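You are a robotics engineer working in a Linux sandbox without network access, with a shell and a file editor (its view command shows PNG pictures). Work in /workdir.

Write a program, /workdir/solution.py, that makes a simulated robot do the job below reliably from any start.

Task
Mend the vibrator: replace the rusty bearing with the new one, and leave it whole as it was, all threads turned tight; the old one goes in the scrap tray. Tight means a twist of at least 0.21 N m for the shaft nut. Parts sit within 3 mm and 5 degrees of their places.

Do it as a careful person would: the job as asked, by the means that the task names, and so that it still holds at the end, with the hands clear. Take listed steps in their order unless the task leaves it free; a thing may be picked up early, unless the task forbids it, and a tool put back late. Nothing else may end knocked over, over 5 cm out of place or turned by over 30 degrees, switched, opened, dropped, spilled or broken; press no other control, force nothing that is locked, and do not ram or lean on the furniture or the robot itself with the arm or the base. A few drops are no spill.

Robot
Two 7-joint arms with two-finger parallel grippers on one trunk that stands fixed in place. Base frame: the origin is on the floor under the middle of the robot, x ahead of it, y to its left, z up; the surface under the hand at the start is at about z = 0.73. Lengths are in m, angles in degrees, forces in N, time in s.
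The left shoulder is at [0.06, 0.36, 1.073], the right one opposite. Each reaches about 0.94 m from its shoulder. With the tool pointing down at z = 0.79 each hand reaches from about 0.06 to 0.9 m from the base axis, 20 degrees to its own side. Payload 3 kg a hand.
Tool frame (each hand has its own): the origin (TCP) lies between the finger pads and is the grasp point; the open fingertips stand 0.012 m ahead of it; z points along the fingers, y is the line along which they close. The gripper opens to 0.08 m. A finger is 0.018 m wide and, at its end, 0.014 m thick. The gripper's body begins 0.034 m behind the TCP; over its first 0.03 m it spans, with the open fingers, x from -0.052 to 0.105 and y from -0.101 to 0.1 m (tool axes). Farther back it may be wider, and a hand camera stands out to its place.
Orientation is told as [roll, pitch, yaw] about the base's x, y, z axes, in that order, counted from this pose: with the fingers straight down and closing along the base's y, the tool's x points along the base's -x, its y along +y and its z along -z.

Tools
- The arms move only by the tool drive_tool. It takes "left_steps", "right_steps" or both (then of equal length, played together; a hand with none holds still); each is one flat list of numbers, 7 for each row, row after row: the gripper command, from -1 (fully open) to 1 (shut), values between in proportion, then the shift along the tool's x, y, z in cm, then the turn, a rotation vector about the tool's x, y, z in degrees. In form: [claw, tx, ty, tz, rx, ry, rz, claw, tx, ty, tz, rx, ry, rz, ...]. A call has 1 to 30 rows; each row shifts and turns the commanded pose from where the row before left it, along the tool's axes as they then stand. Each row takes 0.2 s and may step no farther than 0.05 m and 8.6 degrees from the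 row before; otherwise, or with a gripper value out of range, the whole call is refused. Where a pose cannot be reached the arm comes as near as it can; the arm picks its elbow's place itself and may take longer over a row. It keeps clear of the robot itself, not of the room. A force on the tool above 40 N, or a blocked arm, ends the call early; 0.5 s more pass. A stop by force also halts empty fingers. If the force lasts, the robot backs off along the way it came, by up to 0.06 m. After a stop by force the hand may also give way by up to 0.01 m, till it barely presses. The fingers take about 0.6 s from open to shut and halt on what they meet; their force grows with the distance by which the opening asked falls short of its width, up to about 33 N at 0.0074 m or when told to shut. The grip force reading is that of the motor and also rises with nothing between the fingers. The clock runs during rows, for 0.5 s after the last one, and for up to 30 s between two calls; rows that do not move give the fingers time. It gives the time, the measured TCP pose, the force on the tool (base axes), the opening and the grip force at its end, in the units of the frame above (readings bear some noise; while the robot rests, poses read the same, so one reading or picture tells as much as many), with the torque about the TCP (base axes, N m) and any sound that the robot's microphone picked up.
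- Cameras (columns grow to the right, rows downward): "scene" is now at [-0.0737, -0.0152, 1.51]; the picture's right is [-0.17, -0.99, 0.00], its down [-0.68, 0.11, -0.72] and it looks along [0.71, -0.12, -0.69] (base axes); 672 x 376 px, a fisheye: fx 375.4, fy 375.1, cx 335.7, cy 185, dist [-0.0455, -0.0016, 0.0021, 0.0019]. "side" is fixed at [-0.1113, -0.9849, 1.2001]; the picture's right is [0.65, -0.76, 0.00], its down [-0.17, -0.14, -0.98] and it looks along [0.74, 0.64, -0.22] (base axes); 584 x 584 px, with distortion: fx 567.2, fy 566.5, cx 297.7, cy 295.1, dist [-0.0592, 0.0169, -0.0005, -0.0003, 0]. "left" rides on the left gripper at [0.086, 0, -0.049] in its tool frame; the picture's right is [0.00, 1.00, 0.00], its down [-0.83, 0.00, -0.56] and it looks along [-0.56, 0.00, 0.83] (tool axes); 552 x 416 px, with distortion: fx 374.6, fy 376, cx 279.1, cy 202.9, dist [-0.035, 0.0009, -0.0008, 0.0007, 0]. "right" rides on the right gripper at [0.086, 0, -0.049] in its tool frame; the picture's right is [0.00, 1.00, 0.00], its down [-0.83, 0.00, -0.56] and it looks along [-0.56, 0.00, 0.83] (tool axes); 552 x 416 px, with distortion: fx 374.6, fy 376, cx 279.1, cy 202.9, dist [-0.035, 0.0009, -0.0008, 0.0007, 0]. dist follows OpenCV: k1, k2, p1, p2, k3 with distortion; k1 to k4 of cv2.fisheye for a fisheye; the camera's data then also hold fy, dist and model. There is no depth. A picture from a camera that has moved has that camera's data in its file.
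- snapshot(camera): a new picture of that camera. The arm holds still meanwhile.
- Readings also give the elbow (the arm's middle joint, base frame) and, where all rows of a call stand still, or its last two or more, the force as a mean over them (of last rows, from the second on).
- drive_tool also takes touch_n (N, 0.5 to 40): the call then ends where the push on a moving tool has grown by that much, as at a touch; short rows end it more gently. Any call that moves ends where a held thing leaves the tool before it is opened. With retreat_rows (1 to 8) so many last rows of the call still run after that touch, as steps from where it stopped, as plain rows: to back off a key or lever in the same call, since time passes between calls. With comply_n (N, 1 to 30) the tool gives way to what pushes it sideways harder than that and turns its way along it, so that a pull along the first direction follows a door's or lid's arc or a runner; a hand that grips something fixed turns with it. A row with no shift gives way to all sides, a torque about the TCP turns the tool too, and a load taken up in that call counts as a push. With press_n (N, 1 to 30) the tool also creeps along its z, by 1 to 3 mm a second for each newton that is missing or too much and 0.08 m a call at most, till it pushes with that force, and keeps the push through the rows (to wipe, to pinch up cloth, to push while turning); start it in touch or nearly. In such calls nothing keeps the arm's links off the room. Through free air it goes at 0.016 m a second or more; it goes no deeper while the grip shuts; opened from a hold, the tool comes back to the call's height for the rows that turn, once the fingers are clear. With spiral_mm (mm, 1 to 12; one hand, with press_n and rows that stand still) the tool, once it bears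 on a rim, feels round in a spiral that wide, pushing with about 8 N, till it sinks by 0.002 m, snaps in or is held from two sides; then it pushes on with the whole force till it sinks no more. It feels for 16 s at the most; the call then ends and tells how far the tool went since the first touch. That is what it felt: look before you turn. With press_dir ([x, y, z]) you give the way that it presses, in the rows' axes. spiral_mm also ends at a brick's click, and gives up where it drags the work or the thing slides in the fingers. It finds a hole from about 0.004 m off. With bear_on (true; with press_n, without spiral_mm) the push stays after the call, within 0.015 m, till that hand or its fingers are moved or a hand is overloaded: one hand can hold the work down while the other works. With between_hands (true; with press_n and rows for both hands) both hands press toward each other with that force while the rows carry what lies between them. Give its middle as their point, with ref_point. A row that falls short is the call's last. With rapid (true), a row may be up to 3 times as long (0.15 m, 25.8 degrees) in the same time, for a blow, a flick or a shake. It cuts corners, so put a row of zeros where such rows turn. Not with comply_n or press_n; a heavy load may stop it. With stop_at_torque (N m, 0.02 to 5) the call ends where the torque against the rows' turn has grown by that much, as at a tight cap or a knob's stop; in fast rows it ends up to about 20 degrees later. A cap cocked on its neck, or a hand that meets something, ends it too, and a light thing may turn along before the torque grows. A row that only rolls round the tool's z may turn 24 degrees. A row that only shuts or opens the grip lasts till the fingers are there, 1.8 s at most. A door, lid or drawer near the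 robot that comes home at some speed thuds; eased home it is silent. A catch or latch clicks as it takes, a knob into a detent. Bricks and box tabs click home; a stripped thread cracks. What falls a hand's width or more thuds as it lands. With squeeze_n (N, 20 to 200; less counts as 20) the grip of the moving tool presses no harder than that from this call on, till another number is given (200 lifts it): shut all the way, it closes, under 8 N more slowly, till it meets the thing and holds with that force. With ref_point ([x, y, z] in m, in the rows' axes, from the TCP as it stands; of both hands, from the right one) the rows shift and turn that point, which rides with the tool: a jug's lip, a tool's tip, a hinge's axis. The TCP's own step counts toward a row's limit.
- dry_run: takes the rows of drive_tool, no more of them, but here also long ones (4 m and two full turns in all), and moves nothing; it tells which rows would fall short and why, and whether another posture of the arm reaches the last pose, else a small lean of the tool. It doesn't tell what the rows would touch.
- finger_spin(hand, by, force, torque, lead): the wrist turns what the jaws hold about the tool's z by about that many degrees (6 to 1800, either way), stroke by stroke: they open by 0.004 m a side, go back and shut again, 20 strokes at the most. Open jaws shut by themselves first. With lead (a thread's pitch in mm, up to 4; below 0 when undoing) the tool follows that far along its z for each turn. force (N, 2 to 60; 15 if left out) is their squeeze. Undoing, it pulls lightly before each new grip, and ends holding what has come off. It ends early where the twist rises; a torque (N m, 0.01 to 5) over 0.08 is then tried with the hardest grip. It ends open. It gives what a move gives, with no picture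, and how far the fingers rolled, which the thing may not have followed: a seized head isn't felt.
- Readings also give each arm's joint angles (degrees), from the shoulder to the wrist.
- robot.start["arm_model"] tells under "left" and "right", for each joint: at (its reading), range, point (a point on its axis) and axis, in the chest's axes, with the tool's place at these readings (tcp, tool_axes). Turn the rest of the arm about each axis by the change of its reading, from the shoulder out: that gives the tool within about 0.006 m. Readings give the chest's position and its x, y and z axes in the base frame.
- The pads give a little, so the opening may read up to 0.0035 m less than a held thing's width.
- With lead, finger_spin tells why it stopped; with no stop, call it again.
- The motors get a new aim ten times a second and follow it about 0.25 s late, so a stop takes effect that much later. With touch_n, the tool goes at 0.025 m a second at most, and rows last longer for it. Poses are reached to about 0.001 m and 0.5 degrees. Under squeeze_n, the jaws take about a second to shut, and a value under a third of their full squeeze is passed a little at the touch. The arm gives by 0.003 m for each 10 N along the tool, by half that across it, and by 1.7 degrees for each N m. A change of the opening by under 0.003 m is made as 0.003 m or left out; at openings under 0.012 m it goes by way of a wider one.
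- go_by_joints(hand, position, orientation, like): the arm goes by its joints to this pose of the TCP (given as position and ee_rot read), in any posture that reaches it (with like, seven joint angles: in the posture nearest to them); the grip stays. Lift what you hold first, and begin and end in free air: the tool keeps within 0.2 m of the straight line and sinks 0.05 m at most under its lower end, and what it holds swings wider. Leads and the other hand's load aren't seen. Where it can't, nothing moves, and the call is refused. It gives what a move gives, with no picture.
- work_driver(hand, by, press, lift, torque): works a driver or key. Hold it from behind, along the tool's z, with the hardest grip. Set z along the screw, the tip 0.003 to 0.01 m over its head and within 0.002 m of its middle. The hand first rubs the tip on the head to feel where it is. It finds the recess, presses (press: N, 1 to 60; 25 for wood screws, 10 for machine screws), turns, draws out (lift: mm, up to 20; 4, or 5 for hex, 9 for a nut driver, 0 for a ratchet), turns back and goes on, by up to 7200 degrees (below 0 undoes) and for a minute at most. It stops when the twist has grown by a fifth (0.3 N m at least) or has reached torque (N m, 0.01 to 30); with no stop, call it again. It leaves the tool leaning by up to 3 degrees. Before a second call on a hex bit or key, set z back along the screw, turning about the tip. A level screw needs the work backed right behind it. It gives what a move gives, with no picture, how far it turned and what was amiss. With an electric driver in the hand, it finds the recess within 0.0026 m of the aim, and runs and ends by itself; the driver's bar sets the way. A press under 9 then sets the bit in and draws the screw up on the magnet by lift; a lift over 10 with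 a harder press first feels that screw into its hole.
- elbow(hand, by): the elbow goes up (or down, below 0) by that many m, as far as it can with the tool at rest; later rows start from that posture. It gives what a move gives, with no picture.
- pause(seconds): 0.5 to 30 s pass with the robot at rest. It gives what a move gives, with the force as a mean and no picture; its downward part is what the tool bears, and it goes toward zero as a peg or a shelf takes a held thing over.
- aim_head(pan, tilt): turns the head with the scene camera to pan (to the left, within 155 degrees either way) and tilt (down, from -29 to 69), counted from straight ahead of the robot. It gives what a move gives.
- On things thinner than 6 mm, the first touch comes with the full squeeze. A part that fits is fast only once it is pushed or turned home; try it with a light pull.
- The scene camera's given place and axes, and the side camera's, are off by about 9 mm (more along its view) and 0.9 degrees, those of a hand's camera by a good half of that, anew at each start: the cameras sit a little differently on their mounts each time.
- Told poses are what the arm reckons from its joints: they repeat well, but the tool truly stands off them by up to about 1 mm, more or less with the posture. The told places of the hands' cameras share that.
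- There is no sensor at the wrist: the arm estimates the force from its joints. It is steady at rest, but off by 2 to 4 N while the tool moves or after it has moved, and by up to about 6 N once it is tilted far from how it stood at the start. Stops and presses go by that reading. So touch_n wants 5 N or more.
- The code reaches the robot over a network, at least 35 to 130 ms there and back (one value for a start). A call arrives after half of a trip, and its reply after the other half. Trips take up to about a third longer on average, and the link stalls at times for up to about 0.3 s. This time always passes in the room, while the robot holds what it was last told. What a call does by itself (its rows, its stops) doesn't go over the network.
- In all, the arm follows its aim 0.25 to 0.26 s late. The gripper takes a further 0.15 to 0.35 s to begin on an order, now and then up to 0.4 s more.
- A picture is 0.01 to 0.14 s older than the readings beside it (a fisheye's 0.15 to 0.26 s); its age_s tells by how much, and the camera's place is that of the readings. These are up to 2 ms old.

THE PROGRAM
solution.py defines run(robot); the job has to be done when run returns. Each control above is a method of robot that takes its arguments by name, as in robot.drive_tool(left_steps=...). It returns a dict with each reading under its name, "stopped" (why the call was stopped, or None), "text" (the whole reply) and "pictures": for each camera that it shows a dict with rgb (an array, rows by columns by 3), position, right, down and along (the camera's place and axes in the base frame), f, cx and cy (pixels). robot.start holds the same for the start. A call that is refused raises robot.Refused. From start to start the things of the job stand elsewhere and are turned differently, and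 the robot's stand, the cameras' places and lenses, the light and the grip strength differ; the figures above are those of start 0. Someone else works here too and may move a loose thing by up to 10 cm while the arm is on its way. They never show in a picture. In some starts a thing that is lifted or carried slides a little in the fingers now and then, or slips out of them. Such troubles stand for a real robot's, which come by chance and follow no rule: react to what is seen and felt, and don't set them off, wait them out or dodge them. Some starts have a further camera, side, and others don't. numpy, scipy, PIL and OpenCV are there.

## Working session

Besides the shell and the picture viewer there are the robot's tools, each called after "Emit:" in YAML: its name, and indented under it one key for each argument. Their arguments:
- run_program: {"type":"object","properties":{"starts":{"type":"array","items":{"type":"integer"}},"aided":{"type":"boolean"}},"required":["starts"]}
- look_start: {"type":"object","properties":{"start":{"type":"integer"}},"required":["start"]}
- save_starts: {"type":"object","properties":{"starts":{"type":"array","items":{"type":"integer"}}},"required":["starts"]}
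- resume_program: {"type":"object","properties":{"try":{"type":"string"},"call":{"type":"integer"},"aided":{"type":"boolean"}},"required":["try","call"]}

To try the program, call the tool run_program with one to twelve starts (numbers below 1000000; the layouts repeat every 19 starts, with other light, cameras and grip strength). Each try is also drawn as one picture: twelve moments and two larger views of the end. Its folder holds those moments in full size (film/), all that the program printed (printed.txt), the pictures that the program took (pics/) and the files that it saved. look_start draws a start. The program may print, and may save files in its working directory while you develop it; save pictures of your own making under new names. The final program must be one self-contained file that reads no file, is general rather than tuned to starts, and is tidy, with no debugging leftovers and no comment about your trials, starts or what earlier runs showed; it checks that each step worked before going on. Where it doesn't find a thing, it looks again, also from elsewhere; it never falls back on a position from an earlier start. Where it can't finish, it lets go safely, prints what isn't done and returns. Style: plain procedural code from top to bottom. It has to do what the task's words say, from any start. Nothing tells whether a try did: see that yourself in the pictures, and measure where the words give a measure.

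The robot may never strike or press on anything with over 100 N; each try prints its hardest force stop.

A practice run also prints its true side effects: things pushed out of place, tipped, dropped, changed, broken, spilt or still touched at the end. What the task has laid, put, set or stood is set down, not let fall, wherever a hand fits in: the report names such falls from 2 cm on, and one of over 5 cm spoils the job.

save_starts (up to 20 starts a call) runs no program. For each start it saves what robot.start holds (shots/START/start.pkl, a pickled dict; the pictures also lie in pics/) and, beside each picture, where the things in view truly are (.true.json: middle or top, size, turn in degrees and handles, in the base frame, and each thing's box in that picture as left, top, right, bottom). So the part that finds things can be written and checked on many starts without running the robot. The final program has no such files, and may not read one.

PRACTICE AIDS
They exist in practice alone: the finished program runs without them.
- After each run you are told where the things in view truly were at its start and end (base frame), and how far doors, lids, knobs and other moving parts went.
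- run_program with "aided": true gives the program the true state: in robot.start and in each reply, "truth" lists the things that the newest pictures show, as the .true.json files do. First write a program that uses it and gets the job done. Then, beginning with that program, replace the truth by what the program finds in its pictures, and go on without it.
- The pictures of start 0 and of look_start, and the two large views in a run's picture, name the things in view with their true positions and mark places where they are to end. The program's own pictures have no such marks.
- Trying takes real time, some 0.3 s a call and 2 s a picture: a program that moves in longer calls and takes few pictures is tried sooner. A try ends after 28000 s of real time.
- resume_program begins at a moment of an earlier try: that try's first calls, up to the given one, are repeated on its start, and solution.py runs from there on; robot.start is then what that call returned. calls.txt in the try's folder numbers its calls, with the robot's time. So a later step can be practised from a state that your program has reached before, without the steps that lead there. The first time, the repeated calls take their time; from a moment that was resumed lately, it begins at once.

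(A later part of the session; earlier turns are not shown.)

```bash
cd /workdir && sed -n '470,580p' runs/029_start147/trace.txt | cut -c1-250; cat runs/029_start147/printed.txt | tail -30
```

```text
      find upper weight [729.3, -149.7, 859.6] yaw 176.2 tilt 0.0 q 0.58 [] 
      find lower weight [729.5, -149.4, 848.3] yaw 176.4 tilt 0.0 q 0.48 [] 
WEIGHT [-3.5 -3.2] [-93.0, -93.0]
#350 [652] look<glance<glance<persist PIC scene
== put_on ['cover']
== pick_up ['cover', 'right', 0, 0]
#351 [657] follow<travel<pick_up<put_on r n=22  p [0.5402, -0.5009, 0.8966] e [0.3, 0.2, 0.3] F [1.6, 1.2, 0.4] Mz 0.08 o 0.0498 g 0.0 
#352 [657] look<pick_up<put_on<persist PIC right
      find cover [538.3, -499.3, 729.5] yaw -1.1 tilt 0.0 q 0.78 [0.13, 0.12, 0.1] 
#353 [658] follow<move<settle<pick_up r n=2  p [0.54, -0.5011, 0.8663] e [-0.1, 0.0, -0.7] F [0.9, -0.4, 1.1] Mz 0.07 o 0.0498 g 0.0 
#354 [659] follow<move<settle<pick_up r n=2  p [0.5393, -0.4998, 0.8664] e [-0.1, 0.0, -0.7] F [1.2, -0.7, 0.9] Mz 0.22 o 0.0498 g 0.1 
#355 [660] follow<move<settle<pick_up r n=2  p [0.5393, -0.4999, 0.8663] e [-0.1, 0.0, -0.7] F [1.2, -0.7, 1.0] Mz 0.19 o 0.0498 g 0.0 
#356 [663] follow<move<feel<<genexpr> r n=9 {'touch_n': 8} p [0.5387, -0.4994, 0.8364] e [-0.1, 0.0, -0.7] F [0.8, 0.2, 1.3] Mz 0.14 o 0.0498 g 0.0 
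#357 [665] jaws<close_on<pick_up<put_on r n=2  p [0.5386, -0.4993, 0.8364] e [-0.2, 0.0, -0.7] F [1.0, 0.9, 1.3] Mz 0.15 o 0.0249 g 46.8 
#358 [670] follow<travel<thread_on<put_on r n=23  p [0.7276, -0.1478, 1.0074] e [-0.2, -0.3, -0.3] F [0.1, -0.8, -1.1] Mz 0.19 o 0.0249 g 47.1 
#359 [670] look<check_hold<check_hold<thread_on PIC right
        T weight cover [0.728, -0.148, 0.958] -90.0 0
      held cover [727.6, -147.6, 900.8] yaw -1.2 tilt 0.3  change [-0.2, 0.2, 0.3] yaw -0.5 tilt 0.2
#360 [672] follow<move<settle<thread_on r n=2  p [0.7277, -0.1482, 1.0023] e [-0.2, -0.3, 0.2] F [1.3, 1.4, -1.1] Mz 0.1 o 0.0249 g 46.9 
#361 [672] follow<move<settle<thread_on r n=2  p [0.7296, -0.1489, 1.0028] e [-0.2, -0.3, 0.2] F [0.2, 1.9, -1.5] Mz 0.1 o 0.0249 g 47.3 
#362 [674] follow<move<settle<thread_on r n=2  p [0.7295, -0.1488, 1.0028] e [-0.2, -0.3, 0.2] F [0.3, 1.9, -1.5] Mz 0.09 o 0.0249 g 47.1 
#363 [680] follow<move<feel<thread_on r n=30 {'touch_n': 7} p [0.7304, -0.1501, 0.9176] e [-0.2, -0.3, 0.2] F [-0.3, 0.1, 3.7] Mz 0.14 o 0.0249 g 47.4 
#364 [681] follow<move<feel<thread_on r n=2 {'touch_n': 7} p [0.7308, -0.1499, 0.9176] e [-0.2, -0.3, 0.2] F [-1.9, -0.2, 7.4] Mz 0.15 o 0.0249 g 47.1 
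#365 [683] follow<move<feel<press_home r n=9 {'touch_n': 35} p [0.7319, -0.1492, 0.9169] e [-0.2, -0.7, 0.1] F [-3.1, -1.2, 23.5] Mz 0.09 o 0.0249 g 47.3 
#366 [684] follow<move<press_home<press_home r n=2  p [0.7302, -0.1497, 0.9183] e [-0.2, -0.1, 0.1] F [1.1, 0.9, -2.5] Mz 0.12 o 0.0249 g 46.2 
#367 [686] follow<move<feel<press_home r n=7 {'touch_n': 35} p [0.7319, -0.1494, 0.9169] e [-0.2, -0.6, 0.2] F [-2.5, -0.1, 22.4] Mz 0.09 o 0.0249 g 46.7 
#368 [687] follow<move<press_home<press_home r n=2  p [0.7306, -0.1501, 0.9184] e [-0.2, -0.1, 0.1] F [0.8, 1.6, -2.4] Mz 0.07 o 0.0249 g 47.2 
#369 [689] follow<move<feel<press_home r n=5 {'touch_n': 35} p [0.7317, -0.1493, 0.917] e [-0.2, -0.6, 0.2] F [-2.8, -0.2, 21.4] Mz 0.15 o 0.0249 g 47.2 
#370 [690] follow<move<press_home<press_home r n=2  p [0.73, -0.1499, 0.9188] e [-0.1, -0.1, 0.1] F [1.0, 1.2, -2.1] Mz 0.05 o 0.0249 g 47.2 
Trouble with the cover: the cover does not snap on.
== make_safe []
#371 [691] follow<move<feel<make_safe r n=2 {'touch_n': 8} p [0.7303, -0.1501, 0.9179] e [-0.2, 0.0, 0.1] F [0.7, 0.5, -1.4] Mz 0.12 o 0.0249 g 46.9 
#372 [692] jaws<let_go<make_safe<persist r n=2  p [0.7303, -0.1501, 0.9179] e [-0.2, -0.1, 0.1] F [0.3, 0.3, -0.2] Mz 0.18 o 0.0501 g 0.1 
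#373 [696] follow<move<feel<make_safe r n=14 {'touch_n': 20} p [0.7301, -0.1499, 0.9793] e [-0.2, 0.0, 0.1] F [0.8, 1.2, -1.3] Mz 0.11 o 0.0501 g 0.2 
== locate ['cover']
== search ['cover', 0.06]
#374 [698] follow<travel<search<<genexpr> r n=7  p [0.6866, -0.1282, 1.0162] e [0.0, -0.3, -27.2] F [0.2, 1.8, 1.7] Mz 0.27 o 0.0501 g 0.1 
#375 [698] look<search<<genexpr><locate PIC right
        T weight cover [0.73, -0.15, 0.868] -89.0 0
#376 [700] follow<travel<search<<genexpr> r n=9  p [0.6834, -0.1651, 1.0163] e [0.1, -0.1, 17.9] F [1.6, -1.0, 0.8] Mz 0.1 o 0.0501 g 0.0 
#377 [700] look<search<<genexpr><locate PIC right
#378 [703] follow<travel<search<<genexpr> r n=9  p [0.7081, -0.1934, 1.0162] e [0.2, 0.0, 62.9] F [-0.5, 1.2, -0.1] Mz 0.18 o 0.0501 g 0.0 
#379 [703] look<search<<genexpr><locate PIC right
      find cover [729.5, -150.2, 810.8] yaw 1.5 tilt 0.1 q 0.78 | [729.0, -150.2, 832.2] yaw 4.0 tilt 0.8 q 0.24 [0.24, 0.2, 0.18, 0.18] 
      find tray [780.4, 67.5, 729.9] yaw 90.8 tilt 0.0 q 0.62 [0.37, 0.36, 0.31] 
      find old bearing [776.7, 53.6, 732.6] yaw 117.2 tilt 0.0 q 0.67 [0.34, 0.29, 0.27] 
#380 [703] look<glance<glance<persist PIC scene
== put_on ['cover']
#381 [703] look<glance<glance<persist PIC scene
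== take_off ['cover']
#382 [713] follow<travel<lift_off<take_off r n=11  p [0.7298, -0.1504, 0.9441] e [0.0, 0.1, 1.8] F [0.4, -1.1, 1.3] Mz 0.2 o 0.0501 g 0.0 
#383 [714] follow<move<settle<lift_off r n=2  p [0.7297, -0.1505, 0.9441] e [0.0, 0.1, 1.8] F [0.5, -1.1, 1.3] Mz 0.22 o 0.0501 g 0.0 
#384 [715] follow<move<settle<lift_off r n=2  p [0.7297, -0.1506, 0.9432] e [0.0, 0.1, 1.8] F [0.5, -0.9, 1.8] Mz 0.17 o 0.0501 g 0.0 
#385 [717] follow<move<feel<<genexpr> r n=8 {'touch_n': 8} p [0.7292, -0.1509, 0.9179] e [0.0, 0.1, 1.8] F [-0.4, -0.3, 1.3] Mz 0.08 o 0.0501 g 0.1 
#386 [717] look<lift_off<take_off<persist PIC right
      find cover [729.6, -150.6, 810.9] yaw 1.2 tilt 0.0 q 0.67 [] 
#387 [718] follow<move<settle<lift_off r n=2  p [0.7293, -0.1509, 0.9181] e [0.1, 0.1, 1.8] F [-0.4, -0.3, 1.3] Mz 0.08 o 0.0501 g 0.0 
#388 [720] jaws<close_on<lift_off<take_off r n=2  p [0.7292, -0.1507, 0.9181] e [0.0, 0.1, 1.8] F [-0.3, 0.2, 1.3] Mz 0.05 o 0.0249 g 47.3 
#389 [722] follow<move<lift_off<take_off r n=10 {'touch_n': 40} p [0.7291, -0.1508, 0.9338] e [0.1, 0.1, 1.8] F [0.0, 0.5, -3.1] Mz 0.03 o 0.0249 g 47.6 
#390 [726] follow<move<feel<<genexpr> r n=16 {'touch_n': 12} p [0.7292, -0.1507, 1.0062] e [0.1, 0.1, 1.8] F [-0.7, 0.9, -3.6] Mz 0.1 o 0.0249 g 47.1 
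== set_down ['cover']
#391 [732] follow<travel<set_down<take_off r n=24  p [0.5417, -0.5218, 0.855] e [0.1, 0.0, 1.4] F [1.4, 1.5, -2.1] Mz -0.04 o 0.0249 g 47.5 
#392 [732] look<check_hold<check_hold<set_down PIC right
        T weight cover [0.543, -0.521, 0.804] -89.0 0
      held cover [542.1, -521.3, 747.7] yaw 1.2 tilt 0.3  change [-0.2, 0.2, -0.1] yaw 0.4 tilt 0.2
#393 [734] follow<move<feel<lower_onto r n=12 {'touch_n': 7} p [0.5421, -0.5215, 0.8373] e [0.1, 0.0, 1.4] F [0.4, 0.7, -2.0] Mz 0.15 o 0.0249 g 46.3 TOUCH row 8 
#394 [736] jaws<let_go<lower_onto<set_down r n=2  p [0.5417, -0.5213, 0.8372] e [0.1, 0.0, 1.4] F [0.7, 0.8, 0.5] Mz 0.08 o 0.0498 g 0.1 
#395 [737] follow<move<lower_onto<set_down r n=3  p [0.5408, -0.5215, 0.8974] e [0.1, 0.0, 1.4] F [0.9, -0.1, 0.0] Mz 0.06 o 0.0498 g 0.0 
#396 [737] look<set_down<take_off<persist PIC right
        T weight cover [0.542, -0.521, 0.786] -89.0 0
      find cover [541.8, -521.1, 729.8] yaw 0.9 tilt 0.0 q 0.76 [0.17, 0.14, 0.07] 
== pick_up ['cover', 'right', 0, 0]
#397 [738] follow<travel<pick_up<put_on r n=4  p [0.5409, -0.5215, 0.8972] e [0.1, 0.0, 0.4] F [0.5, -0.4, -0.6] Mz 0.0 o 0.0498 g 0.0 
#398 [738] look<pick_up<put_on<persist PIC right
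      find cover [541.9, -521.2, 729.7] yaw 0.2 tilt 0.0 q 0.77 [0.16, 0.12, 0.12] 
#399 [740] follow<move<settle<pick_up r n=2  p [0.5412, -0.5215, 0.8666] e [0.1, 0.0, 0.4] F [1.1, 0.0, 0.5] Mz 0.15 o 0.0498 g 0.0 
#400 [741] follow<move<settle<pick_up r n=2  p [0.5421, -0.5214, 0.8667] e [0.1, 0.0, 0.4] F [0.6, -0.2, 0.0] Mz 0.23 o 0.0498 g 0.1 
#401 [743] follow<move<feel<<genexpr> r n=9 {'touch_n': 8} p [0.5421, -0.5214, 0.8362] e [0.1, 0.0, 0.4] F [1.7, -1.0, 2.5] Mz 0.24 o 0.0498 g 0.1 
#402 [745] jaws<close_on<pick_up<put_on r n=2  p [0.542, -0.5213, 0.8362] e [0.1, 0.0, 0.4] F [1.6, -0.2, 2.5] Mz 0.22 o 0.0249 g 47.1 
#403 [751] follow<travel<thread_on<put_on r n=24  p [0.7268, -0.148, 1.0078] e [0.1, 0.1, 0.8] F [1.0, 0.5, -1.9] Mz -0.02 o 0.0249 g 47.2 
#404 [751] look<check_hold<check_hold<thread_on PIC right
        T weight cover [0.727, -0.148, 0.958] -89.0 0
      held cover [726.4, -147.7, 901.3] yaw 0.6 tilt 0.3  change [-0.1, 0.2, 0.1] yaw 0.0 tilt 0.2
#405 [752] follow<move<settle<thread_on r n=2  p [0.7269, -0.148, 1.0029] e [0.1, 0.1, 1.3] F [1.1, 1.1, -0.5] Mz 0.28 o 0.0249 g 46.7 
#406 [753] follow<move<settle<thread_on r n=2  p [0.7289, -0.1493, 1.0029] e [0.1, 0.1, 1.3] F [0.6, 2.4, -0.9] Mz 0.22 o 0.0249 g 47.1 
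#407 [754] follow<move<settle<thread_on r n=2  p [0.73, -0.1491, 1.0022] e [0.1, 0.1, 1.3] F [0.7, 2.4, -0.8] Mz 0.17 o 0.0249 g 47.1 
#408 [761] follow<move<feel<thread_on r n=30 {'touch_n': 7} p [0.7302, -0.1494, 0.9175] e [0.0, 0.1, 1.3] F [-0.2, -0.3, -1.5] Mz 0.15 o 0.0249 g 46.5 TOUCH row 30
#409 [764] follow<move<feel<press_home r n=13 {'touch_n': 35} p [0.7301, -0.1495, 0.9159] e [0.1, -0.5, 1.3] F [-7.4, -4.4, 23.3] Mz 0.23 o 0.0249 g 47.3  heard: snap
COVER ['snap']
#410 [766] jaws<let_go<put_on<persist r n=2  p [0.73, -0.1496, 0.9159] e [0.1, -0.5, 1.3] F [1.1, 0.2, 0.1] Mz 0.18 o 0.0501 g 0.1 
#411 [767] follow<move<put_on<persist r n=3  p [0.7299, -0.1496, 0.9458] e [0.1, 0.1, 1.3] F [1.3, -0.4, 0.7] Mz 0.07 o 0.0501 g 0.0 
#412 [767] look<put_on<persist<run PIC right
        T weight cover [0.73, -0.15, 0.867] -88.0 0
      find cover [729.9, -149.7, 809.5] yaw 1.3 tilt 0.0 q 0.74 [] 
The vibrator is mended.
#413 [772] follow<travel<park<run r n=21  p [0.4221, -0.5634, 1.1126] e [0.3, 0.0, -28.5] F [0.1, 1.8, -0.3] Mz 0.15 o 0.0501 g 0.1 
END 772.4 calls 413 pics 87 cpu 32
```

```bash
cd /workdir && for r in runs/029_*; do echo $r; grep -B3 "^COVER" $r/trace.txt | cut -c1-230; done
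```

```text
runs/029_start138
#365 [657] follow<move<settle<thread_on r n=2  p [0.6802, -0.1991, 1.0032] e [0.2, -0.1, 1.6] F [1.8, -1.5, -2.3] Mz -0.17 o 0.0249 g 37.7 
#366 [664] follow<move<feel<thread_on r n=30 {'touch_n': 7} p [0.6804, -0.1992, 0.9182] e [0.2, -0.1, 1.6] F [1.0, -2.8, -1.8] Mz -0.18 o 0.0249 g 38.1 TOUCH row 30
#367 [667] follow<move<feel<press_home r n=13 {'touch_n': 35} p [0.6804, -0.1996, 0.9164] e [0.1, -0.5, 1.5] F [-10.0, -8.4, 29.0] Mz -0.01 o 0.0249 g 38.0  heard: snap
COVER ['snap']
runs/029_start142
#360 [648] follow<move<settle<thread_on r n=2  p [0.6795, -0.0495, 1.0016] e [-0.1, -0.1, 2.1] F [-0.7, -3.3, -0.8] Mz 0.1 o 0.025 g 34.7 
#361 [654] follow<move<feel<thread_on r n=30 {'touch_n': 7} p [0.6799, -0.0496, 0.9164] e [-0.1, -0.1, 2.1] F [1.4, -2.1, 0.8] Mz 0.04 o 0.025 g 35.0 TOUCH row 30
#362 [658] follow<move<feel<press_home r n=13 {'touch_n': 35} p [0.6802, -0.0497, 0.9149] e [0.0, -0.6, 2.1] F [-7.7, -8.5, 26.1] Mz 0.08 o 0.025 g 34.8  heard: snap
COVER ['snap']
runs/029_start143
#355 [669] follow<move<settle<thread_on r n=2  p [0.6795, -0.0498, 1.0026] e [0.4, -0.4, 2.7] F [-1.0, 1.0, -2.4] Mz 0.12 o 0.0251 g 43.9 
#356 [676] follow<move<feel<thread_on r n=30 {'touch_n': 7} p [0.6803, -0.0497, 0.9168] e [0.2, -0.4, 2.7] F [0.4, 0.8, -3.1] Mz 0.08 o 0.0251 g 43.8 TOUCH row 30
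#357 [679] follow<move<feel<press_home r n=13 {'touch_n': 35} p [0.6805, -0.0499, 0.915] e [0.2, -0.9, 2.7] F [-10.8, -7.1, 25.2] Mz 0.13 o 0.0251 g 43.6  heard: snap
COVER ['snap']
runs/029_start144
#430 [762] follow<move<settle<thread_on r n=2  p [0.6803, -0.1499, 1.0026] e [0.2, 0.0, -0.2] F [-0.5, -0.1, -1.4] Mz -0.24 o 0.025 g 44.3 
#431 [769] follow<move<feel<thread_on r n=30 {'touch_n': 7} p [0.6809, -0.149, 0.9181] e [0.2, 0.0, -0.2] F [0.0, 0.9, -0.9] Mz 0.07 o 0.025 g 44.9 TOUCH row 30
#432 [772] follow<move<feel<press_home r n=13 {'touch_n': 35} p [0.6812, -0.1494, 0.9164] e [0.1, -0.5, -0.2] F [-10.2, -3.6, 27.8] Mz -0.01 o 0.025 g 44.9  heard: snap
COVER ['snap']
runs/029_start145
#347 [665] follow<move<settle<thread_on r n=2  p [0.7303, 0.001, 1.0027] e [-0.1, -0.5, 1.1] F [-0.2, 0.3, -3.0] Mz 0.0 o 0.0252 g 33.0 
#348 [671] follow<move<feel<thread_on r n=30 {'touch_n': 7} p [0.7307, 0.0009, 0.9171] e [-0.1, -0.5, 1.1] F [-1.2, 0.2, -1.8] Mz -0.17 o 0.0252 g 33.0 TOUCH row 30
#349 [675] follow<move<feel<press_home r n=13 {'touch_n': 35} p [0.7305, 0.0008, 0.9157] e [0.0, -0.6, 1.1] F [-10.3, -6.2, 22.8] Mz -0.13 o 0.0252 g 33.0  heard: snap
COVER ['snap']
runs/029_start146
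#411 [764] follow<move<settle<thread_on r n=2  p [0.6799, -0.0998, 1.0025] e [0.2, -0.1, 0.0] F [0.3, 1.4, -3.1] Mz -0.01 o 0.0251 g 34.9 
#412 [771] follow<move<feel<thread_on r n=30 {'touch_n': 7} p [0.6807, -0.0997, 0.9166] e [0.2, -0.1, -0.1] F [-0.2, 1.4, -3.4] Mz 0.06 o 0.0251 g 34.9 TOUCH row 30
#413 [774] follow<move<feel<press_home r n=13 {'touch_n': 35} p [0.6804, -0.0998, 0.9147] e [0.2, -0.6, -0.1] F [-11.4, -5.6, 23.8] Mz 0.06 o 0.0251 g 35.1  heard: snap
COVER ['snap']
runs/029_start147
#407 [754] follow<move<settle<thread_on r n=2  p [0.73, -0.1491, 1.0022] e [0.1, 0.1, 1.3] F [0.7, 2.4, -0.8] Mz 0.17 o 0.0249 g 47.1 
#408 [761] follow<move<feel<thread_on r n=30 {'touch_n': 7} p [0.7302, -0.1494, 0.9175] e [0.0, 0.1, 1.3] F [-0.2, -0.3, -1.5] Mz 0.15 o 0.0249 g 46.5 TOUCH row 30
#409 [764] follow<move<feel<press_home r n=13 {'touch_n': 35} p [0.7301, -0.1495, 0.9159] e [0.1, -0.5, 1.3] F [-7.4, -4.4, 23.3] Mz 0.23 o 0.0249 g 47.3  heard: snap
COVER ['snap']
runs/029_start148
#423 [736] follow<move<settle<thread_on r n=2  p [0.68, -0.1993, 1.003] e [0.3, -0.4, 1.9] F [-0.3, 0.2, -3.2] Mz 0.07 o 0.0251 g 38.1 
#424 [742] follow<move<feel<thread_on r n=30 {'touch_n': 7} p [0.6804, -0.1994, 0.9178] e [0.2, -0.3, 2.4] F [-1.6, 1.0, -1.2] Mz 0.05 o 0.0251 g 37.4 TOUCH row 30
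#425 [746] follow<move<feel<press_home r n=13 {'touch_n': 35} p [0.6808, -0.1998, 0.9158] e [0.1, -0.8, 2.3] F [-8.9, -4.4, 27.7] Mz -0.02 o 0.0251 g 38.3  heard: snap
COVER ['snap']
runs/029_start149
#384 [732] follow<move<feel<thread_on r n=30 {'touch_n': 7} p [0.6803, -0.1, 0.9182] e [-0.1, -0.2, 0.6] F [1.3, -1.8, 0.7] Mz 0.09 o 0.0251 g 45.1 
#385 [733] follow<move<feel<thread_on r n=2 {'touch_n': 7} p [0.6804, -0.1001, 0.9183] e [0.0, 0.0, 0.6] F [1.2, -2.1, -1.8] Mz 0.09 o 0.0251 g 44.7 TOUCH row 2 
#386 [737] follow<move<feel<press_home r n=13 {'touch_n': 35} p [0.6805, -0.1005, 0.9165] e [0.1, -0.5, 0.6] F [-2.9, -3.1, 0.8] Mz -0.01 o 0.0251 g 45.4 TOUCH row 13 heard: snap
COVER ['snap']
runs/029_start151
#391 [716] follow<move<settle<thread_on r n=2  p [0.681, -0.0498, 1.002] e [-0.2, -0.1, 0.0] F [-2.1, 1.1, -3.7] Mz -0.03 o 0.0251 g 44.6 
#392 [723] follow<move<feel<thread_on r n=30 {'touch_n': 7} p [0.6813, -0.0507, 0.9167] e [-0.2, -0.1, 0.0] F [0.8, 0.4, -2.9] Mz -0.03 o 0.0251 g 45.1 TOUCH row 30
#393 [726] follow<move<feel<press_home r n=13 {'touch_n': 35} p [0.681, -0.0504, 0.915] e [-0.1, -0.7, 0.0] F [-9.6, -5.4, 25.0] Mz -0.09 o 0.0251 g 45.1  heard: snap
COVER ['snap']
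runs/029_start152
#370 [684] follow<move<settle<thread_on r n=2  p [0.7291, -0.15, 1.0036] e [-0.1, -0.1, -0.8] F [-0.4, 1.2, -2.8] Mz 0.02 o 0.025 g 33.9 
#371 [691] follow<move<feel<thread_on r n=30 {'touch_n': 7} p [0.7296, -0.1497, 0.9192] e [-0.1, -0.1, -0.8] F [-0.4, 2.0, -1.7] Mz 0.03 o 0.025 g 33.7 TOUCH row 30
#372 [694] follow<move<feel<press_home r n=13 {'touch_n': 35} p [0.73, -0.1497, 0.9179] e [-0.1, -0.5, -0.9] F [-11.6, -2.2, 25.7] Mz 0.03 o 0.025 g 34.0  heard: snap
COVER ['snap']
runs/029_start153
#368 [680] follow<move<settle<thread_on r n=2  p [0.729, -0.0005, 1.0013] e [0.3, -0.2, -1.2] F [0.3, 1.5, -2.1] Mz 0.09 o 0.0251 g 39.8 
#369 [686] follow<move<feel<thread_on r n=30 {'touch_n': 7} p [0.73, 0.0, 0.916] e [0.3, -0.2, -1.2] F [0.5, 0.3, -0.3] Mz 0.14 o 0.0251 g 39.7 TOUCH row 30
#370 [689] follow<move<feel<press_home r n=13 {'touch_n': 35} p [0.7301, 0.0003, 0.9148] e [0.3, -0.7, -1.2] F [-7.0, -3.8, 24.2] Mz 0.15 o 0.0251 g 39.9  heard: snap
COVER ['snap']
```

```bash
cd /workdir && grep -l "does not snap" runs/*/trace.txt; grep -h "press_home" runs/02[0-9]_*/trace.txt | grep "feel<" | sed -E 's/.*n=([0-9]+) .*F \[([^]]*)\].* g [0-9.]+(.*)/\1 \2 \3/' | head -100
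```

```text
runs/029_start147/trace.txt
13 -8.4, -5.0, 23.4   heard: snap
13 -2.3, -1.2, 0.2  TOUCH row 13 heard: snap
13 -6.9, -0.3, 27.5   heard: snap
13 -10.6, -3.7, 25.3   heard: snap
13 -6.9, -2.9, 25.9   heard: snap
13 -11.2, -4.8, 25.2   heard: snap
13 -8.4, -5.0, 25.1   heard: snap
13 -13.0, -1.7, 28.0   heard: snap
13 -10.7, -4.6, 27.5   heard: snap
13 -9.9, 4.5, 27.9   heard: snap
13 -9.8, -7.6, 24.9   heard: snap
13 -12.6, -4.8, 25.8   heard: snap
13 -7.4, 5.5, 27.9   heard: snap
13 -8.9, -3.7, 26.5   heard: snap
9 -8.3, -4.7, 23.4   heard: snap
9 -2.4, -0.7, 23.3  
7 -2.4, -1.6, 21.8  
5 -10.4, -5.5, 23.9   heard: snap
13 -6.9, -6.3, 24.6   heard: snap
13 -10.6, -7.7, 25.8   heard: snap
13 -10.1, -4.8, 22.4   heard: snap
13 -5.2, -0.9, 27.6  
7 -8.3, -4.4, 27.6  
5 -4.1, -0.3, 1.3  TOUCH row 5  heard: snap
13 -13.3, 5.2, 27.6   heard: snap
13 -10.0, -8.4, 29.0   heard: snap
13 -7.7, -8.5, 26.1   heard: snap
13 -10.8, -7.1, 25.2   heard: snap
13 -10.2, -3.6, 27.8   heard: snap
13 -10.3, -6.2, 22.8   heard: snap
13 -11.4, -5.6, 23.8   heard: snap
9 -3.1, -1.2, 23.5  
7 -2.5, -0.1, 22.4  
5 -2.8, -0.2, 21.4  
13 -7.4, -4.4, 23.3   heard: snap
13 -8.9, -4.4, 27.7   heard: snap
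13 -2.9, -3.1, 0.8  TOUCH row 13 heard: snap
13 -9.6, -5.4, 25.0   heard: snap
13 -11.6, -2.2, 25.7   heard: snap
13 -7.0, -3.8, 24.2   heard: snap
```

```bash
cd /workdir && sed -n '139,203p' runs/029_start146/trace.txt | cut -c1-290
```

```text
== take_off ['lower weight']
#104 [202] follow<travel<lift_off<take_off r n=12  p [0.6686, -0.1008, 0.9159] e [-0.1, -0.1, 90.0] F [-0.8, 0.6, -1.5] Mz -0.05 o 0.0764 g 0.0 
#105 [203] follow<move<settle<lift_off r n=2  p [0.6686, -0.1009, 0.916] e [-0.1, -0.1, 90.0] F [-0.8, 0.6, -1.5] Mz -0.07 o 0.0764 g 0.0 
#106 [204] follow<move<settle<lift_off r n=2  p [0.6684, -0.0998, 0.9161] e [-0.1, -0.1, 90.0] F [-0.5, 0.2, -2.2] Mz -0.07 o 0.0764 g 0.1 
#107 [207] follow<move<feel<<genexpr> r n=15 {'touch_n': 8} p [0.6683, -0.0996, 0.8633] e [-0.1, -0.1, 90.0] F [-0.8, 0.0, -0.6] Mz -0.07 o 0.0764 g 0.1 
#108 [207] look<lift_off<take_off<persist PIC right
      find lower weight [679.6, -98.7, 847.3] yaw -179.5 tilt 0.0 q 0.78 [] 
#109 [208] follow<move<settle<lift_off r n=2  p [0.6686, -0.0988, 0.8613] e [-0.1, -0.1, 90.5] F [-0.6, 0.1, -0.9] Mz -0.04 o 0.0764 g 0.0 
#110 [210] follow<move<settle<lift_off r n=2  p [0.6686, -0.0989, 0.8614] e [-0.1, -0.1, 90.5] F [-0.6, 0.2, -0.9] Mz -0.01 o 0.0764 g 0.0 
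#111 [210] follow<move<settle<lift_off r n=2  p [0.6675, -0.0989, 0.8626] e [-0.1, -0.1, 90.5] F [0.2, -0.1, -1.0] Mz -0.09 o 0.0764 g 0.1 
#112 [212] jaws<close_on<lift_off<take_off r n=2  p [0.6677, -0.0989, 0.8625] e [-0.1, -0.1, 90.5] F [0.3, 0.0, -0.9] Mz -0.09 o 0.0524 g 35.0 
#113 [214] follow<move<feel<<genexpr> r n=12 {'touch_n': 12} p [0.6678, -0.0991, 0.888] e [-0.2, -0.1, 90.5] F [0.6, -0.3, -0.1] Mz -0.03 o 0.0424 g 0.1 stopped in row 6 (right hand): the held thing left the tool;  is now the measured one
Trouble with the lower weight: stopped in row 6 (right hand): the held thing left the tool.
== make_safe []
#114 [214] jaws<let_go<make_safe<persist r n=2  p [0.6795, -0.0986, 0.8877] e [-0.4, -0.4, 90.4] F [3.7, 1.8, -2.6] Mz 0.06 o 0.0076 g 35.2 stopped in row 1 (right hand): the force on the tool passed its limit at 51 N (the readings are from after the stop);  is now the measured one
Trouble with the lower weight: stopped in row 1 (right hand): the force on the tool passed its limit at 51 N (the readings are from after the stop).
== make_safe []
#115 [218] follow<move<feel<make_safe r n=13 {'touch_n': 20} p [0.6786, -0.0989, 0.9478] e [-0.6, -0.4, 90.5] F [-0.9, -0.2, -3.4] Mz -0.05 o 0.0767 g 0.0 
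== locate ['lower weight']
== search ['lower weight', 0.06]
#116 [222] follow<travel<search<<genexpr> r n=18  p [0.6329, -0.0814, 1.0152] e [0.0, -0.4, -22.0] F [2.2, -0.5, -1.8] Mz 0.05 o 0.0767 g 0.0 
#117 [222] look<search<<genexpr><locate PIC right
#118 [224] follow<travel<search<<genexpr> r n=9  p [0.6335, -0.1189, 1.0152] e [0.0, -0.4, 22.7] F [-0.5, 0.9, -1.9] Mz -0.13 o 0.0767 g 0.1 
#119 [224] look<search<<genexpr><locate PIC right
#120 [227] follow<travel<search<<genexpr> r n=9  p [0.66, -0.1449, 1.0155] e [-0.3, -0.4, 67.6] F [0.1, -0.9, -2.4] Mz -0.16 o 0.0767 g 0.0 
#121 [227] look<search<<genexpr><locate PIC right
      find lower weight [679.8, -100.2, 847.4] yaw 179.7 tilt 0.9 q 0.81 | [681.5, -98.6, 858.2] yaw 178.4 tilt 20.7 q 0.39 [0.39, 0.37, 0.27, 0.27] 
      find new bearing [525.7, -156.8, 730.2] yaw 171.4 tilt 0.0 q 0.20 [0.15] NONE
      find new bearing [526.6, -154.2, 730.0] yaw 174.0 tilt 0.0 q 0.00 [] NONE
      find new bearing [526.3, -157.4, 729.8] yaw 172.6 tilt 0.0 q 0.00 [] NONE
      find upper weight [540.3, -280.2, 728.3] yaw 179.9 tilt 0.0 q 0.83 [0.47, 0.47, 0.37] 
#122 [227] look<glance<glance<persist PIC scene
== take_off ['lower weight']
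#123 [234] follow<travel<lift_off<take_off r n=7  p [0.6669, -0.1005, 0.9158] e [-0.2, -0.2, 89.6] F [-0.7, 0.8, 0.0] Mz 0.07 o 0.0767 g 0.1 
#124 [236] follow<move<settle<lift_off r n=2  p [0.6669, -0.1005, 0.9161] e [-0.2, -0.2, 89.5] F [-0.7, 0.9, 0.0] Mz 0.05 o 0.0767 g 0.0 
#125 [236] follow<move<settle<lift_off r n=2  p [0.6685, -0.1004, 0.9164] e [-0.2, -0.2, 89.5] F [-0.9, 0.8, 0.1] Mz 0.08 o 0.0767 g 0.0 
#126 [240] follow<move<feel<<genexpr> r n=15 {'touch_n': 8} p [0.6688, -0.1002, 0.8613] e [-0.2, -0.2, 89.6] F [-1.6, 1.6, -0.7] Mz -0.07 o 0.0767 g 0.0 
#127 [240] look<lift_off<take_off<persist PIC right
      find lower weight [679.5, -99.2, 847.4] yaw -179.6 tilt 0.0 q 0.75 [] 
#128 [241] follow<move<settle<lift_off r n=2  p [0.6687, -0.0994, 0.8614] e [-0.2, -0.2, 90.4] F [-1.5, 1.5, -0.4] Mz -0.06 o 0.0767 g 0.2 
#129 [242] follow<move<settle<lift_off r n=2  p [0.6678, -0.0995, 0.8613] e [-0.2, -0.2, 90.4] F [-1.2, 1.9, -0.5] Mz -0.07 o 0.0767 g 0.1 
#130 [244] jaws<close_on<lift_off<take_off r n=2  p [0.6678, -0.0995, 0.8613] e [-0.2, -0.2, 90.4] F [-1.4, 1.9, -0.7] Mz -0.05 o 0.0524 g 35.3 
#131 [247] follow<move<feel<<genexpr> r n=12 {'touch_n': 12} p [0.6675, -0.0999, 0.9126] e [-0.2, -0.3, 90.4] F [-0.2, -0.4, -2.7] Mz -0.06 o 0.0524 g 35.1 
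== set_down ['lower weight']
#132 [250] follow<travel<set_down<take_off r n=14  p [0.6798, -0.2464, 0.7657] e [-0.6, 0.0, 90.6] F [-1.2, 1.2, -1.6] Mz 0.07 o 0.0367 g 0.0 stopped in row 9 (right hand): the held thing left the tool;  is now the measured one heard: thud
Trouble with the lower weight: stopped in row 9 (right hand): the held thing left the tool.
== make_safe []
#133 [252] jaws<let_go<make_safe<persist r n=2  p [0.6804, -0.247, 0.7654] e [-0.6, 0.1, 90.5] F [-0.8, 1.0, -1.7] Mz 0.07 o 0.0759 g 0.0 
#134 [255] follow<move<feel<make_safe r n=13 {'touch_n': 20} p [0.6802, -0.2469, 0.825] e [-0.6, 0.0, 90.5] F [-0.1, 0.7, -0.6] Mz 0.05 o 0.0759 g 0.1 
== locate ['lower weight']
== search ['lower weight', 0.17]
#135 [259] follow<travel<search<<genexpr> r n=15  p [0.5998, -0.254, 0.9467] e [0.1, -0.2, 4.9] F [-0.3, 1.3, 0.6] Mz -0.03 o 0.0759 g 0.0 
#136 [259] look<search<<genexpr><locate PIC right
        T spacer collar [0.68, -0.1, 0.843] -90.0 0
        T half-moon weight [0.704, -0.22, 0.755] 172.0 90
#137 [261] follow<travel<search<<genexpr> r n=9  p [0.6318, -0.3172, 0.9462] e [-0.3, 0.1, 49.6] F [0.5, -0.4, -0.5] Mz -0.11 o 0.0759 g 0.2 
#138 [261] look<search<<genexpr><locate PIC right
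#139 [264] follow<travel<search<<genexpr> r n=9  p [0.6997, -0.3397, 0.946] e [0.0, 0.0, 94.7] F [-0.5, 1.3, -1.4] Mz 0.0 o 0.0759 g 0.1 
#140 [264] look<search<<genexpr><locate PIC right
      find lower weight [540.6, -279.4, 727.7] yaw -179.5 tilt 0.5 q 0.86 | [709.4, -214.3, 743.8] yaw 105.0 tilt 90.6 q 0.70 [0.7, 0.68, 0.39, 0.38] TAKEN [709.4, -214.3, 743.8] yaw 105.0 tilt 90.6
      find new bearing [526.5, -157.1, 729.1] yaw 170.9 tilt 0.0 q 0.58 [0.19, 0.12] 
      find upper weight [540.3, -280.2, 728.3] yaw 179.9 tilt 0.0 q 0.00 [] NONE
      find upper weight [540.6, -279.1, 727.4] yaw -179.6 tilt 0.0 q 0.87 [0.4] 
#141 [264] look<glance<glance<persist PIC scene
== take_off ['lower weight']
```

```bash
cd /workdir && grep -n -B12 -A8 "passed its limit" runs/029_start151/trace.txt | cut -c1-290 | head -60; grep -h "passed its limit" runs/02[4-9]_*/trace.txt | grep "^#" | cut -c1-250
```

```text
95-#74 [144] grip_nut<unscrew<lift_off<take_off r n=14  p [0.6808, -0.0504, 0.8937] e [0.1, -0.1, -60.1] F [0.1, 0.0, -1.9] Mz 0.03 o 0.0403 g 0.0 
96-#75 [145] follow<move<settle<grip_nut r n=2  p [0.6808, -0.0506, 0.8961] e [0.1, -0.1, -59.9] F [-0.6, 1.9, -1.5] Mz 0.03 o 0.0403 g 0.1 
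97-#76 [146] jaws<grip_nut<unscrew<lift_off r n=2  p [0.6808, -0.0506, 0.896] e [0.1, -0.1, -59.9] F [-0.6, 1.8, -1.5] Mz 0.05 o 0.0273 g 45.4 
98-#77 [149] unscrew<lift_off<take_off<persist r n=14  p [0.6808, -0.0504, 0.8968] e [0.1, 0.1, -149.9] F [-1.1, -0.4, 0.8] Mz -0.18 o 0.0272 g 44.9 
99-#78 [150] jaws<close_on<unscrew<lift_off r n=2  p [0.6808, -0.0504, 0.8968] e [0.1, 0.1, -149.9] F [-1.1, -0.3, 0.7] Mz -0.18 o 0.0272 g 44.9 
100-#79 [152] follow<move<feel<unscrew r n=6 {'touch_n': 7} p [0.6806, -0.0499, 0.9052] e [0.1, 0.1, -150.2] F [0.8, 1.8, -2.5] Mz -0.08 o 0.0272 g 44.8 
101-#80 [153] follow<move<feel<<genexpr> r n=4 {'touch_n': 12} p [0.6809, -0.0503, 0.916] e [0.1, 0.0, -150.2] F [-0.3, 0.9, -3.3] Mz -0.07 o 0.0272 g 44.7 
102-== set_down ['nut']
103-#81 [158] follow<travel<set_down<take_off r n=18  p [0.4398, -0.2198, 0.765] e [-0.1, -0.2, -150.2] F [0.9, 0.2, -2.6] Mz -0.03 o 0.0272 g 45.0 
104-#82 [158] look<check_hold<check_hold<set_down PIC right
105-        T shaft nut [0.44, -0.219, 0.757] -82.0 0
106-      held nut [439.8, -220.0, 748.0] yaw -146.2 tilt 0.6  change [0.2, 0.1, -0.2] yaw 4.0 tilt 0.3
107:#83 [160] follow<move<feel<lower_onto r n=12 {'touch_n': 7} p [0.4394, -0.2201, 0.7468] e [-0.1, -0.2, -150.1] F [-0.4, 2.9, -2.1] Mz -0.03 o 0.0272 g 44.6 stopped in row 8 (right hand): the force on the tool passed its limit at 40 N (the readings are from after the stop);  is now the 
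108:Trouble with the nut: stopped in row 8 (right hand): the force on the tool passed its limit at 40 N (the readings are from after the stop).
109-== make_safe []
110-== set_down ['nut']
111-#84 [161] follow<travel<set_down<make_safe r n=3  p [0.4395, -0.2201, 0.7644] e [-0.3, 0.7, -150.1] F [0.9, 2.0, -2.6] Mz -0.13 o 0.0272 g 45.2 
112-#85 [161] look<check_hold<check_hold<set_down PIC right
113-        T shaft nut [0.44, -0.219, 0.756] -82.0 1
114-      held nut [439.7, -220.0, 747.5] yaw -143.5 tilt 0.6  change [-0.1, -0.1, 0.1] yaw 2.6 tilt 0.1
115-#86 [164] follow<move<feel<lower_onto r n=12 {'touch_n': 7} p [0.4404, -0.2198, 0.7466] e [-0.2, 0.7, -150.1] F [0.9, 0.6, 0.9] Mz 0.0 o 0.0272 g 44.7 TOUCH row 8 
116-#87 [165] jaws<let_go<lower_onto<set_down r n=2  p [0.4403, -0.2198, 0.7466] e [-0.3, 0.7, -150.1] F [1.0, 0.8, 0.1] Mz -0.04 o 0.0522 g 0.1 
#92 [183] jaws<let_go<lower_onto<set_down r n=2  p [0.3703, -0.1007, 0.7483] e [0.0, 0.0, 90.1] F [-0.4, 0.7, 0.9] Mz -0.05 o 0.0762 g 0.1 stopped in row 1 (right hand): the force on the tool passed its limit at 40 N (the readings are from after the 
#290 [600] follow<move<settle<pick_up r n=3  p [0.4783, -0.1582, 0.7841] e [-0.6, 0.0, 5.6] F [-1.3, 0.4, -0.2] Mz -0.09 o 0.0522 g 0.0 stopped in row 3 (right hand): the force on the tool passed its limit at 40 N (the readings are from after the sto
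#300 [630] follow<move<settle<pick_up r n=3  p [0.4783, -0.159, 0.7836] e [-0.6, 0.1, 6.3] F [0.2, 0.8, -1.3] Mz -0.01 o 0.0522 g 0.0 stopped in row 3 (right hand): the force on the tool passed its limit at 40 N (the readings are from after the stop)
#310 [660] follow<move<settle<pick_up r n=3  p [0.4811, -0.1576, 0.7847] e [0.4, -0.1, 6.9] F [-0.1, 0.0, 0.2] Mz -0.02 o 0.0522 g 0.0 stopped in row 3 (right hand): the force on the tool passed its limit at 40 N (the readings are from after the stop
#320 [692] follow<move<settle<pick_up r n=3  p [0.4796, -0.1562, 0.7815] e [0.1, -0.3, 6.9] F [1.0, 0.0, 1.3] Mz 0.05 o 0.0522 g 0.1 stopped in row 3 (right hand): the force on the tool passed its limit at 40 N (the readings are from after the stop);
#332 [728] follow<move<settle<pick_up r n=3  p [0.4772, -0.1578, 0.782] e [-0.4, 0.3, 7.1] F [1.6, 1.2, -2.1] Mz 0.07 o 0.0522 g 0.1 stopped in row 3 (right hand): the force on the tool passed its limit at 40 N (the readings are from after the stop);
#342 [758] follow<move<settle<pick_up r n=3  p [0.4791, -0.1565, 0.7806] e [-0.2, -0.1, 7.1] F [0.8, 0.1, 2.0] Mz -0.07 o 0.0522 g 0.0 stopped in row 3 (right hand): the force on the tool passed its limit at 40 N (the readings are from after the stop
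#352 [787] follow<move<settle<pick_up r n=3  p [0.4792, -0.1571, 0.7814] e [-0.2, 0.3, 7.6] F [0.8, -2.0, 1.3] Mz 0.18 o 0.0522 g 0.1 stopped in row 3 (right hand): the force on the tool passed its limit at 40 N (the readings are from after the stop)
#362 [817] follow<move<settle<pick_up r n=3  p [0.4799, -0.1577, 0.7829] e [0.0, -0.1, 6.3] F [0.5, -0.3, -0.8] Mz 0.08 o 0.0522 g 0.0 stopped in row 3 (right hand): the force on the tool passed its limit at 40 N (the readings are from after the stop
#82 [173] follow<move<feel<lower_onto l n=12 {'touch_n': 7} p [0.4217, 0.1809, 0.746] e [0.1, 0.0, 60.8] F [2.1, -1.8, 1.7] Mz 0.06 o 0.0273 g 42.9 stopped in row 8 (left hand): the force on the tool passed its limit at 40 N (the readings are from af
#85 [177] follow<move<feel<lower_onto l n=12 {'touch_n': 7} p [0.4198, 0.1796, 0.746] e [0.0, 0.0, 60.8] F [-0.4, 0.3, 3.6] Mz 0.13 o 0.0273 g 42.9 stopped in row 9 (left hand): the force on the tool passed its limit at 40 N (the readings are from af
#114 [214] jaws<let_go<make_safe<persist r n=2  p [0.6795, -0.0986, 0.8877] e [-0.4, -0.4, 90.4] F [3.7, 1.8, -2.6] Mz 0.06 o 0.0076 g 35.2 stopped in row 1 (right hand): the force on the tool passed its limit at 51 N (the readings are from after the
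#83 [160] follow<move<feel<lower_onto r n=12 {'touch_n': 7} p [0.4394, -0.2201, 0.7468] e [-0.1, -0.2, -150.1] F [-0.4, 2.9, -2.1] Mz -0.03 o 0.0272 g 44.6 stopped in row 8 (right hand): the force on the tool passed its limit at 40 N (the readings ar
```

```bash
cd /workdir && cat dev/wy.py; grep -h "^WEIGHT" runs/02[4-9]_*/trace.txt | paste - - | head -60; cat dev/s2.py
```

```text
import sys,glob,re
for pat in sys.argv[1:]:
  for d in sorted(glob.glob(f'/workdir/runs/{pat}*')):
    try: T=open(d+'/trace.txt').read().split('\n')
    except: continue
    on=False; out=[]; prev=''
    for l in T:
        if l.startswith("== put_on ['lower"): on=True
        if not on: continue
        if l.startswith('== put_on'): out.append('|')
        m=re.search(r'T half-moon weight \[(.*?)\] (\S+) (\d+)',l)
        if m and abs(float(m[1].split(',')[2])-0.861)<0.008: out.append(('L' if float(m[1].split(',')[2])<.86 else 'U')+m[2][:-2])
        if 'move<put_on' in l and 'n=2' in l:
            out.append('(Mz '+re.search(r'Mz (\S+)',prev)[1]+'>'+re.search(r'Mz (\S+)',l)[1]+' F'+re.search(r'F (\[.*?\])',prev)[1].replace(' ','')+')')
        if l.startswith('#'): prev=l
    print(d.split('/')[-1],' '.join(out))
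WEIGHT -2.585285597536995 0.08937425741814309 [-92.0, -92.0]	WEIGHT -2.450984776470193 -0.007532768417377156 [-92.0, -92.0]
WEIGHT 0.8926009923512481 0.037319054091824455 [-89.0, -89.0]	WEIGHT 2.8424343831412955 -0.07634867536899037 [-87.0, -87.0]
WEIGHT -3.3927932917927137 -0.07634867536899037 [-93.0, -93.0]	WEIGHT -0.19731122362600217 0.22547071578381406 [-90.0, -90.0]
WEIGHT -0.7626252648441323 0.10052543456330909 [-91.0, -91.0]	WEIGHT 3.8925369763763626 -0.07060930369897278 [-96.0, -86.0]
WEIGHT -2.6614508515849593 0.15085637981064792 [-93.0, -92.0]	WEIGHT -0.1446566805629459 -0.010427975046127358 [-90.0, -90.0]
WEIGHT -1.3983775705336825 0.2585841474736412 [-92.0, -92.0]	WEIGHT -1.5386362706799446 -0.1327521199003172 [-91.0, -91.0]
WEIGHT [3.4 3.7] [-86.0, -86.0]	WEIGHT [-2.2 -1.9] [-92.0, -92.0]
WEIGHT [4.3 4.4] [-86.0, -86.0]	WEIGHT [-4. -4.] [-94.0, -94.0]
WEIGHT [3.1 3.6] [-86.0, -87.0]	WEIGHT [-3.8 -3.4] [-93.0, -94.0]
WEIGHT [3.3 3.8] [-86.0, -86.0]	WEIGHT [-1.8 -1.2] [-91.0, -92.0]
WEIGHT [3.2 3.5] [-86.0, -87.0]	WEIGHT [-3.4 -3.1] [-93.0, -93.0]
WEIGHT [3.3 0.7] [-89.0, -86.0]	WEIGHT [-1.9 -4.5] [-95.0, -92.0]
WEIGHT [3.7 4. ] [-86.0, -86.0]	WEIGHT [-1.5 -1.5] [-91.0, -91.0]
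WEIGHT [3.1 3.8] [-86.0, -86.0]	WEIGHT [-1.3 -0.8] [-91.0, -91.0]
WEIGHT [3.8 3.9] [-86.0, -86.0]	WEIGHT [-2.6 -2.6] [-93.0, -93.0]
WEIGHT [4.2 4.5] [-86.0, -86.0]	WEIGHT [-2.  -1.7] [-92.0, -92.0]
WEIGHT [4.1 4.3] [-86.0, -86.0]	WEIGHT [3.  3.7] [-86.0, -87.0]
WEIGHT [3.5 4.1] [-86.0, -86.0]	WEIGHT [3.3 3.5] [-86.0, -86.0]
WEIGHT [4.1 3.9] [-86.0, -86.0]	WEIGHT [-2.3 -2.6] [-92.0, -92.0]
WEIGHT [3.  3.3] [-87.0, -87.0]	WEIGHT [-1.1 -0.9] [-91.0, -91.0]
WEIGHT [3.7 3.9] [-86.0, -86.0]	WEIGHT [-0.7 -0.8] [-91.0, -91.0]
WEIGHT [3.  3.6] [-86.0, -87.0]	WEIGHT [-1.7 -1.3] [-91.0, -92.0]
WEIGHT [3.8 3.5] [-86.0, -86.0]	WEIGHT [-2.  -2.4] [-92.0, -92.0]
WEIGHT [3.2 3.5] [94.0, -86.0]	WEIGHT [-1.8 -1.5] [89.0, -92.0]
WEIGHT [3.  3.3] [-87.0, -87.0]	WEIGHT [-3.5 -3.2] [-93.0, -93.0]
WEIGHT [3.6 3.6] [-87.0, -86.0]	WEIGHT [-1.  -1.4] [-91.0, -91.0]
WEIGHT [2.9 3.3] [-87.0, -87.0]	WEIGHT [-4.  -3.7] [-94.0, -94.0]
WEIGHT [3.2 3.9] [-86.0, -86.0]	WEIGHT [-1.7 -1.7] [-92.0, -92.0]
WEIGHT [3.4 3.4] [-87.0, -86.0]	WEIGHT [-2.4 -2.4] [-92.0, -92.0]
WEIGHT [4.  4.3] [-86.0, -86.0]	WEIGHT [-2.9 -2.7] [-93.0, -93.0]
import sys,glob,re
for pat in sys.argv[1:]:
  for d in sorted(glob.glob(f'/workdir/runs/{pat}*'),key=lambda s:(s.split('_')[0],int(s.split('start')[1].split('_')[0]))):
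    try: T=open(d+'/trace.txt').read().split('\n')
    except: continue
    last=''; out=[]; w=[]
    for l in T:
        if l.startswith('#'): last=l
        if 'left the tool' in l and l.startswith('Trouble'): w.append('slip:'+l[17:].split(':')[0]+last.split()[0])
        elif re.match(r'Trouble|Giving|The hands|The weights|Traceback|\w+Error|MOVED',l): out.append('   '+l[:130]+' @'+last[:60])
        elif l.startswith('WEIGHT'): w.append(l[7:])
        elif l.startswith('The vib'): w.append('MENDED')
        elif l.startswith('END'): w.append(l.split()[1]+'s')
    print(d.split('/')[-1],*w); [print(o) for o in out[:9]]
```

```bash
cd /workdir && cat dev/ed.py dev/x.sh dev/drop.py && cp src/c_job.py dev/c_v4.py && cp src/b_motion.py dev/b_v4.py && cp src/a_vision.py dev/a_v5.py
```

```text
def rd(f): return open('/workdir/src/'+f).read()
def wr(f,s): open('/workdir/src/'+f,'w').write(s)
def between(s,a_,b_,new):
    i=s.index(a_); j=s.index(b_,i); return s[:i]+new+s[j:]
def rep(s,a,b):
    assert s.count(a)==1,(s.count(a),a); return s.replace(a,b)
cd /workdir/src; cat a_vision.py b_motion.py c_job.py z_debug.py $1 > ../solution.py; python -c "import ast;ast.parse(open('/workdir/solution.py').read())"

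import random, sys as _sys
_follow, _persist = follow, persist
_D = {'left': 0, 'p': 0.55, 'only': None, 'high': 0.5}
def follow(hand, poses, **options):
    caller = _sys._getframe(1).f_code.co_name
    if caller == 'travel' and S['held'] and len(poses) > 8 and _D['left'] > 0 and random.random() < _D['p'] and (not _D['only'] or list(S['held'])[0] in _D['only']):
        _D['left'] -= 1
        rows = rows_along(hand, poses)[:-1]
        ks = list(range(1, len(rows) - 1)); hi = [k for k in ks if poses[k + 1][0][2] > min(p[0][2] for p in poses) + 0.05]
        k = random.choice(hi if hi and random.random() < _D['high'] else ks)
        name = list(S['held'])[0]
        rows = rows[:k] + [[claw_for(open_width(name))] + r[1:] for r in rows[k:k + 3]]
        drive(hand, rows); jaws(hand, 0)
        p = compose(poses[min(k + 1, len(poses) - 1)], S['held'][name][1])[0]
        print('DROP', name, f"r={np.linalg.norm((p - S['axis'])[:2]):.3f} h={p[2] - TABLE:.3f}", p.round(3))
        raise RuntimeError('induced')
    return _follow(hand, poses, **options)
def persist(step, name):
    _D['left'] = 2
    out = _persist(step, name); print('DONE', step.__name__, name); return out
_run0 = _run
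def _run(robot):
    random.seed(int(abs(robot.start['right_position'][0]) * 1e4) + 1)
    _run0(robot)
```

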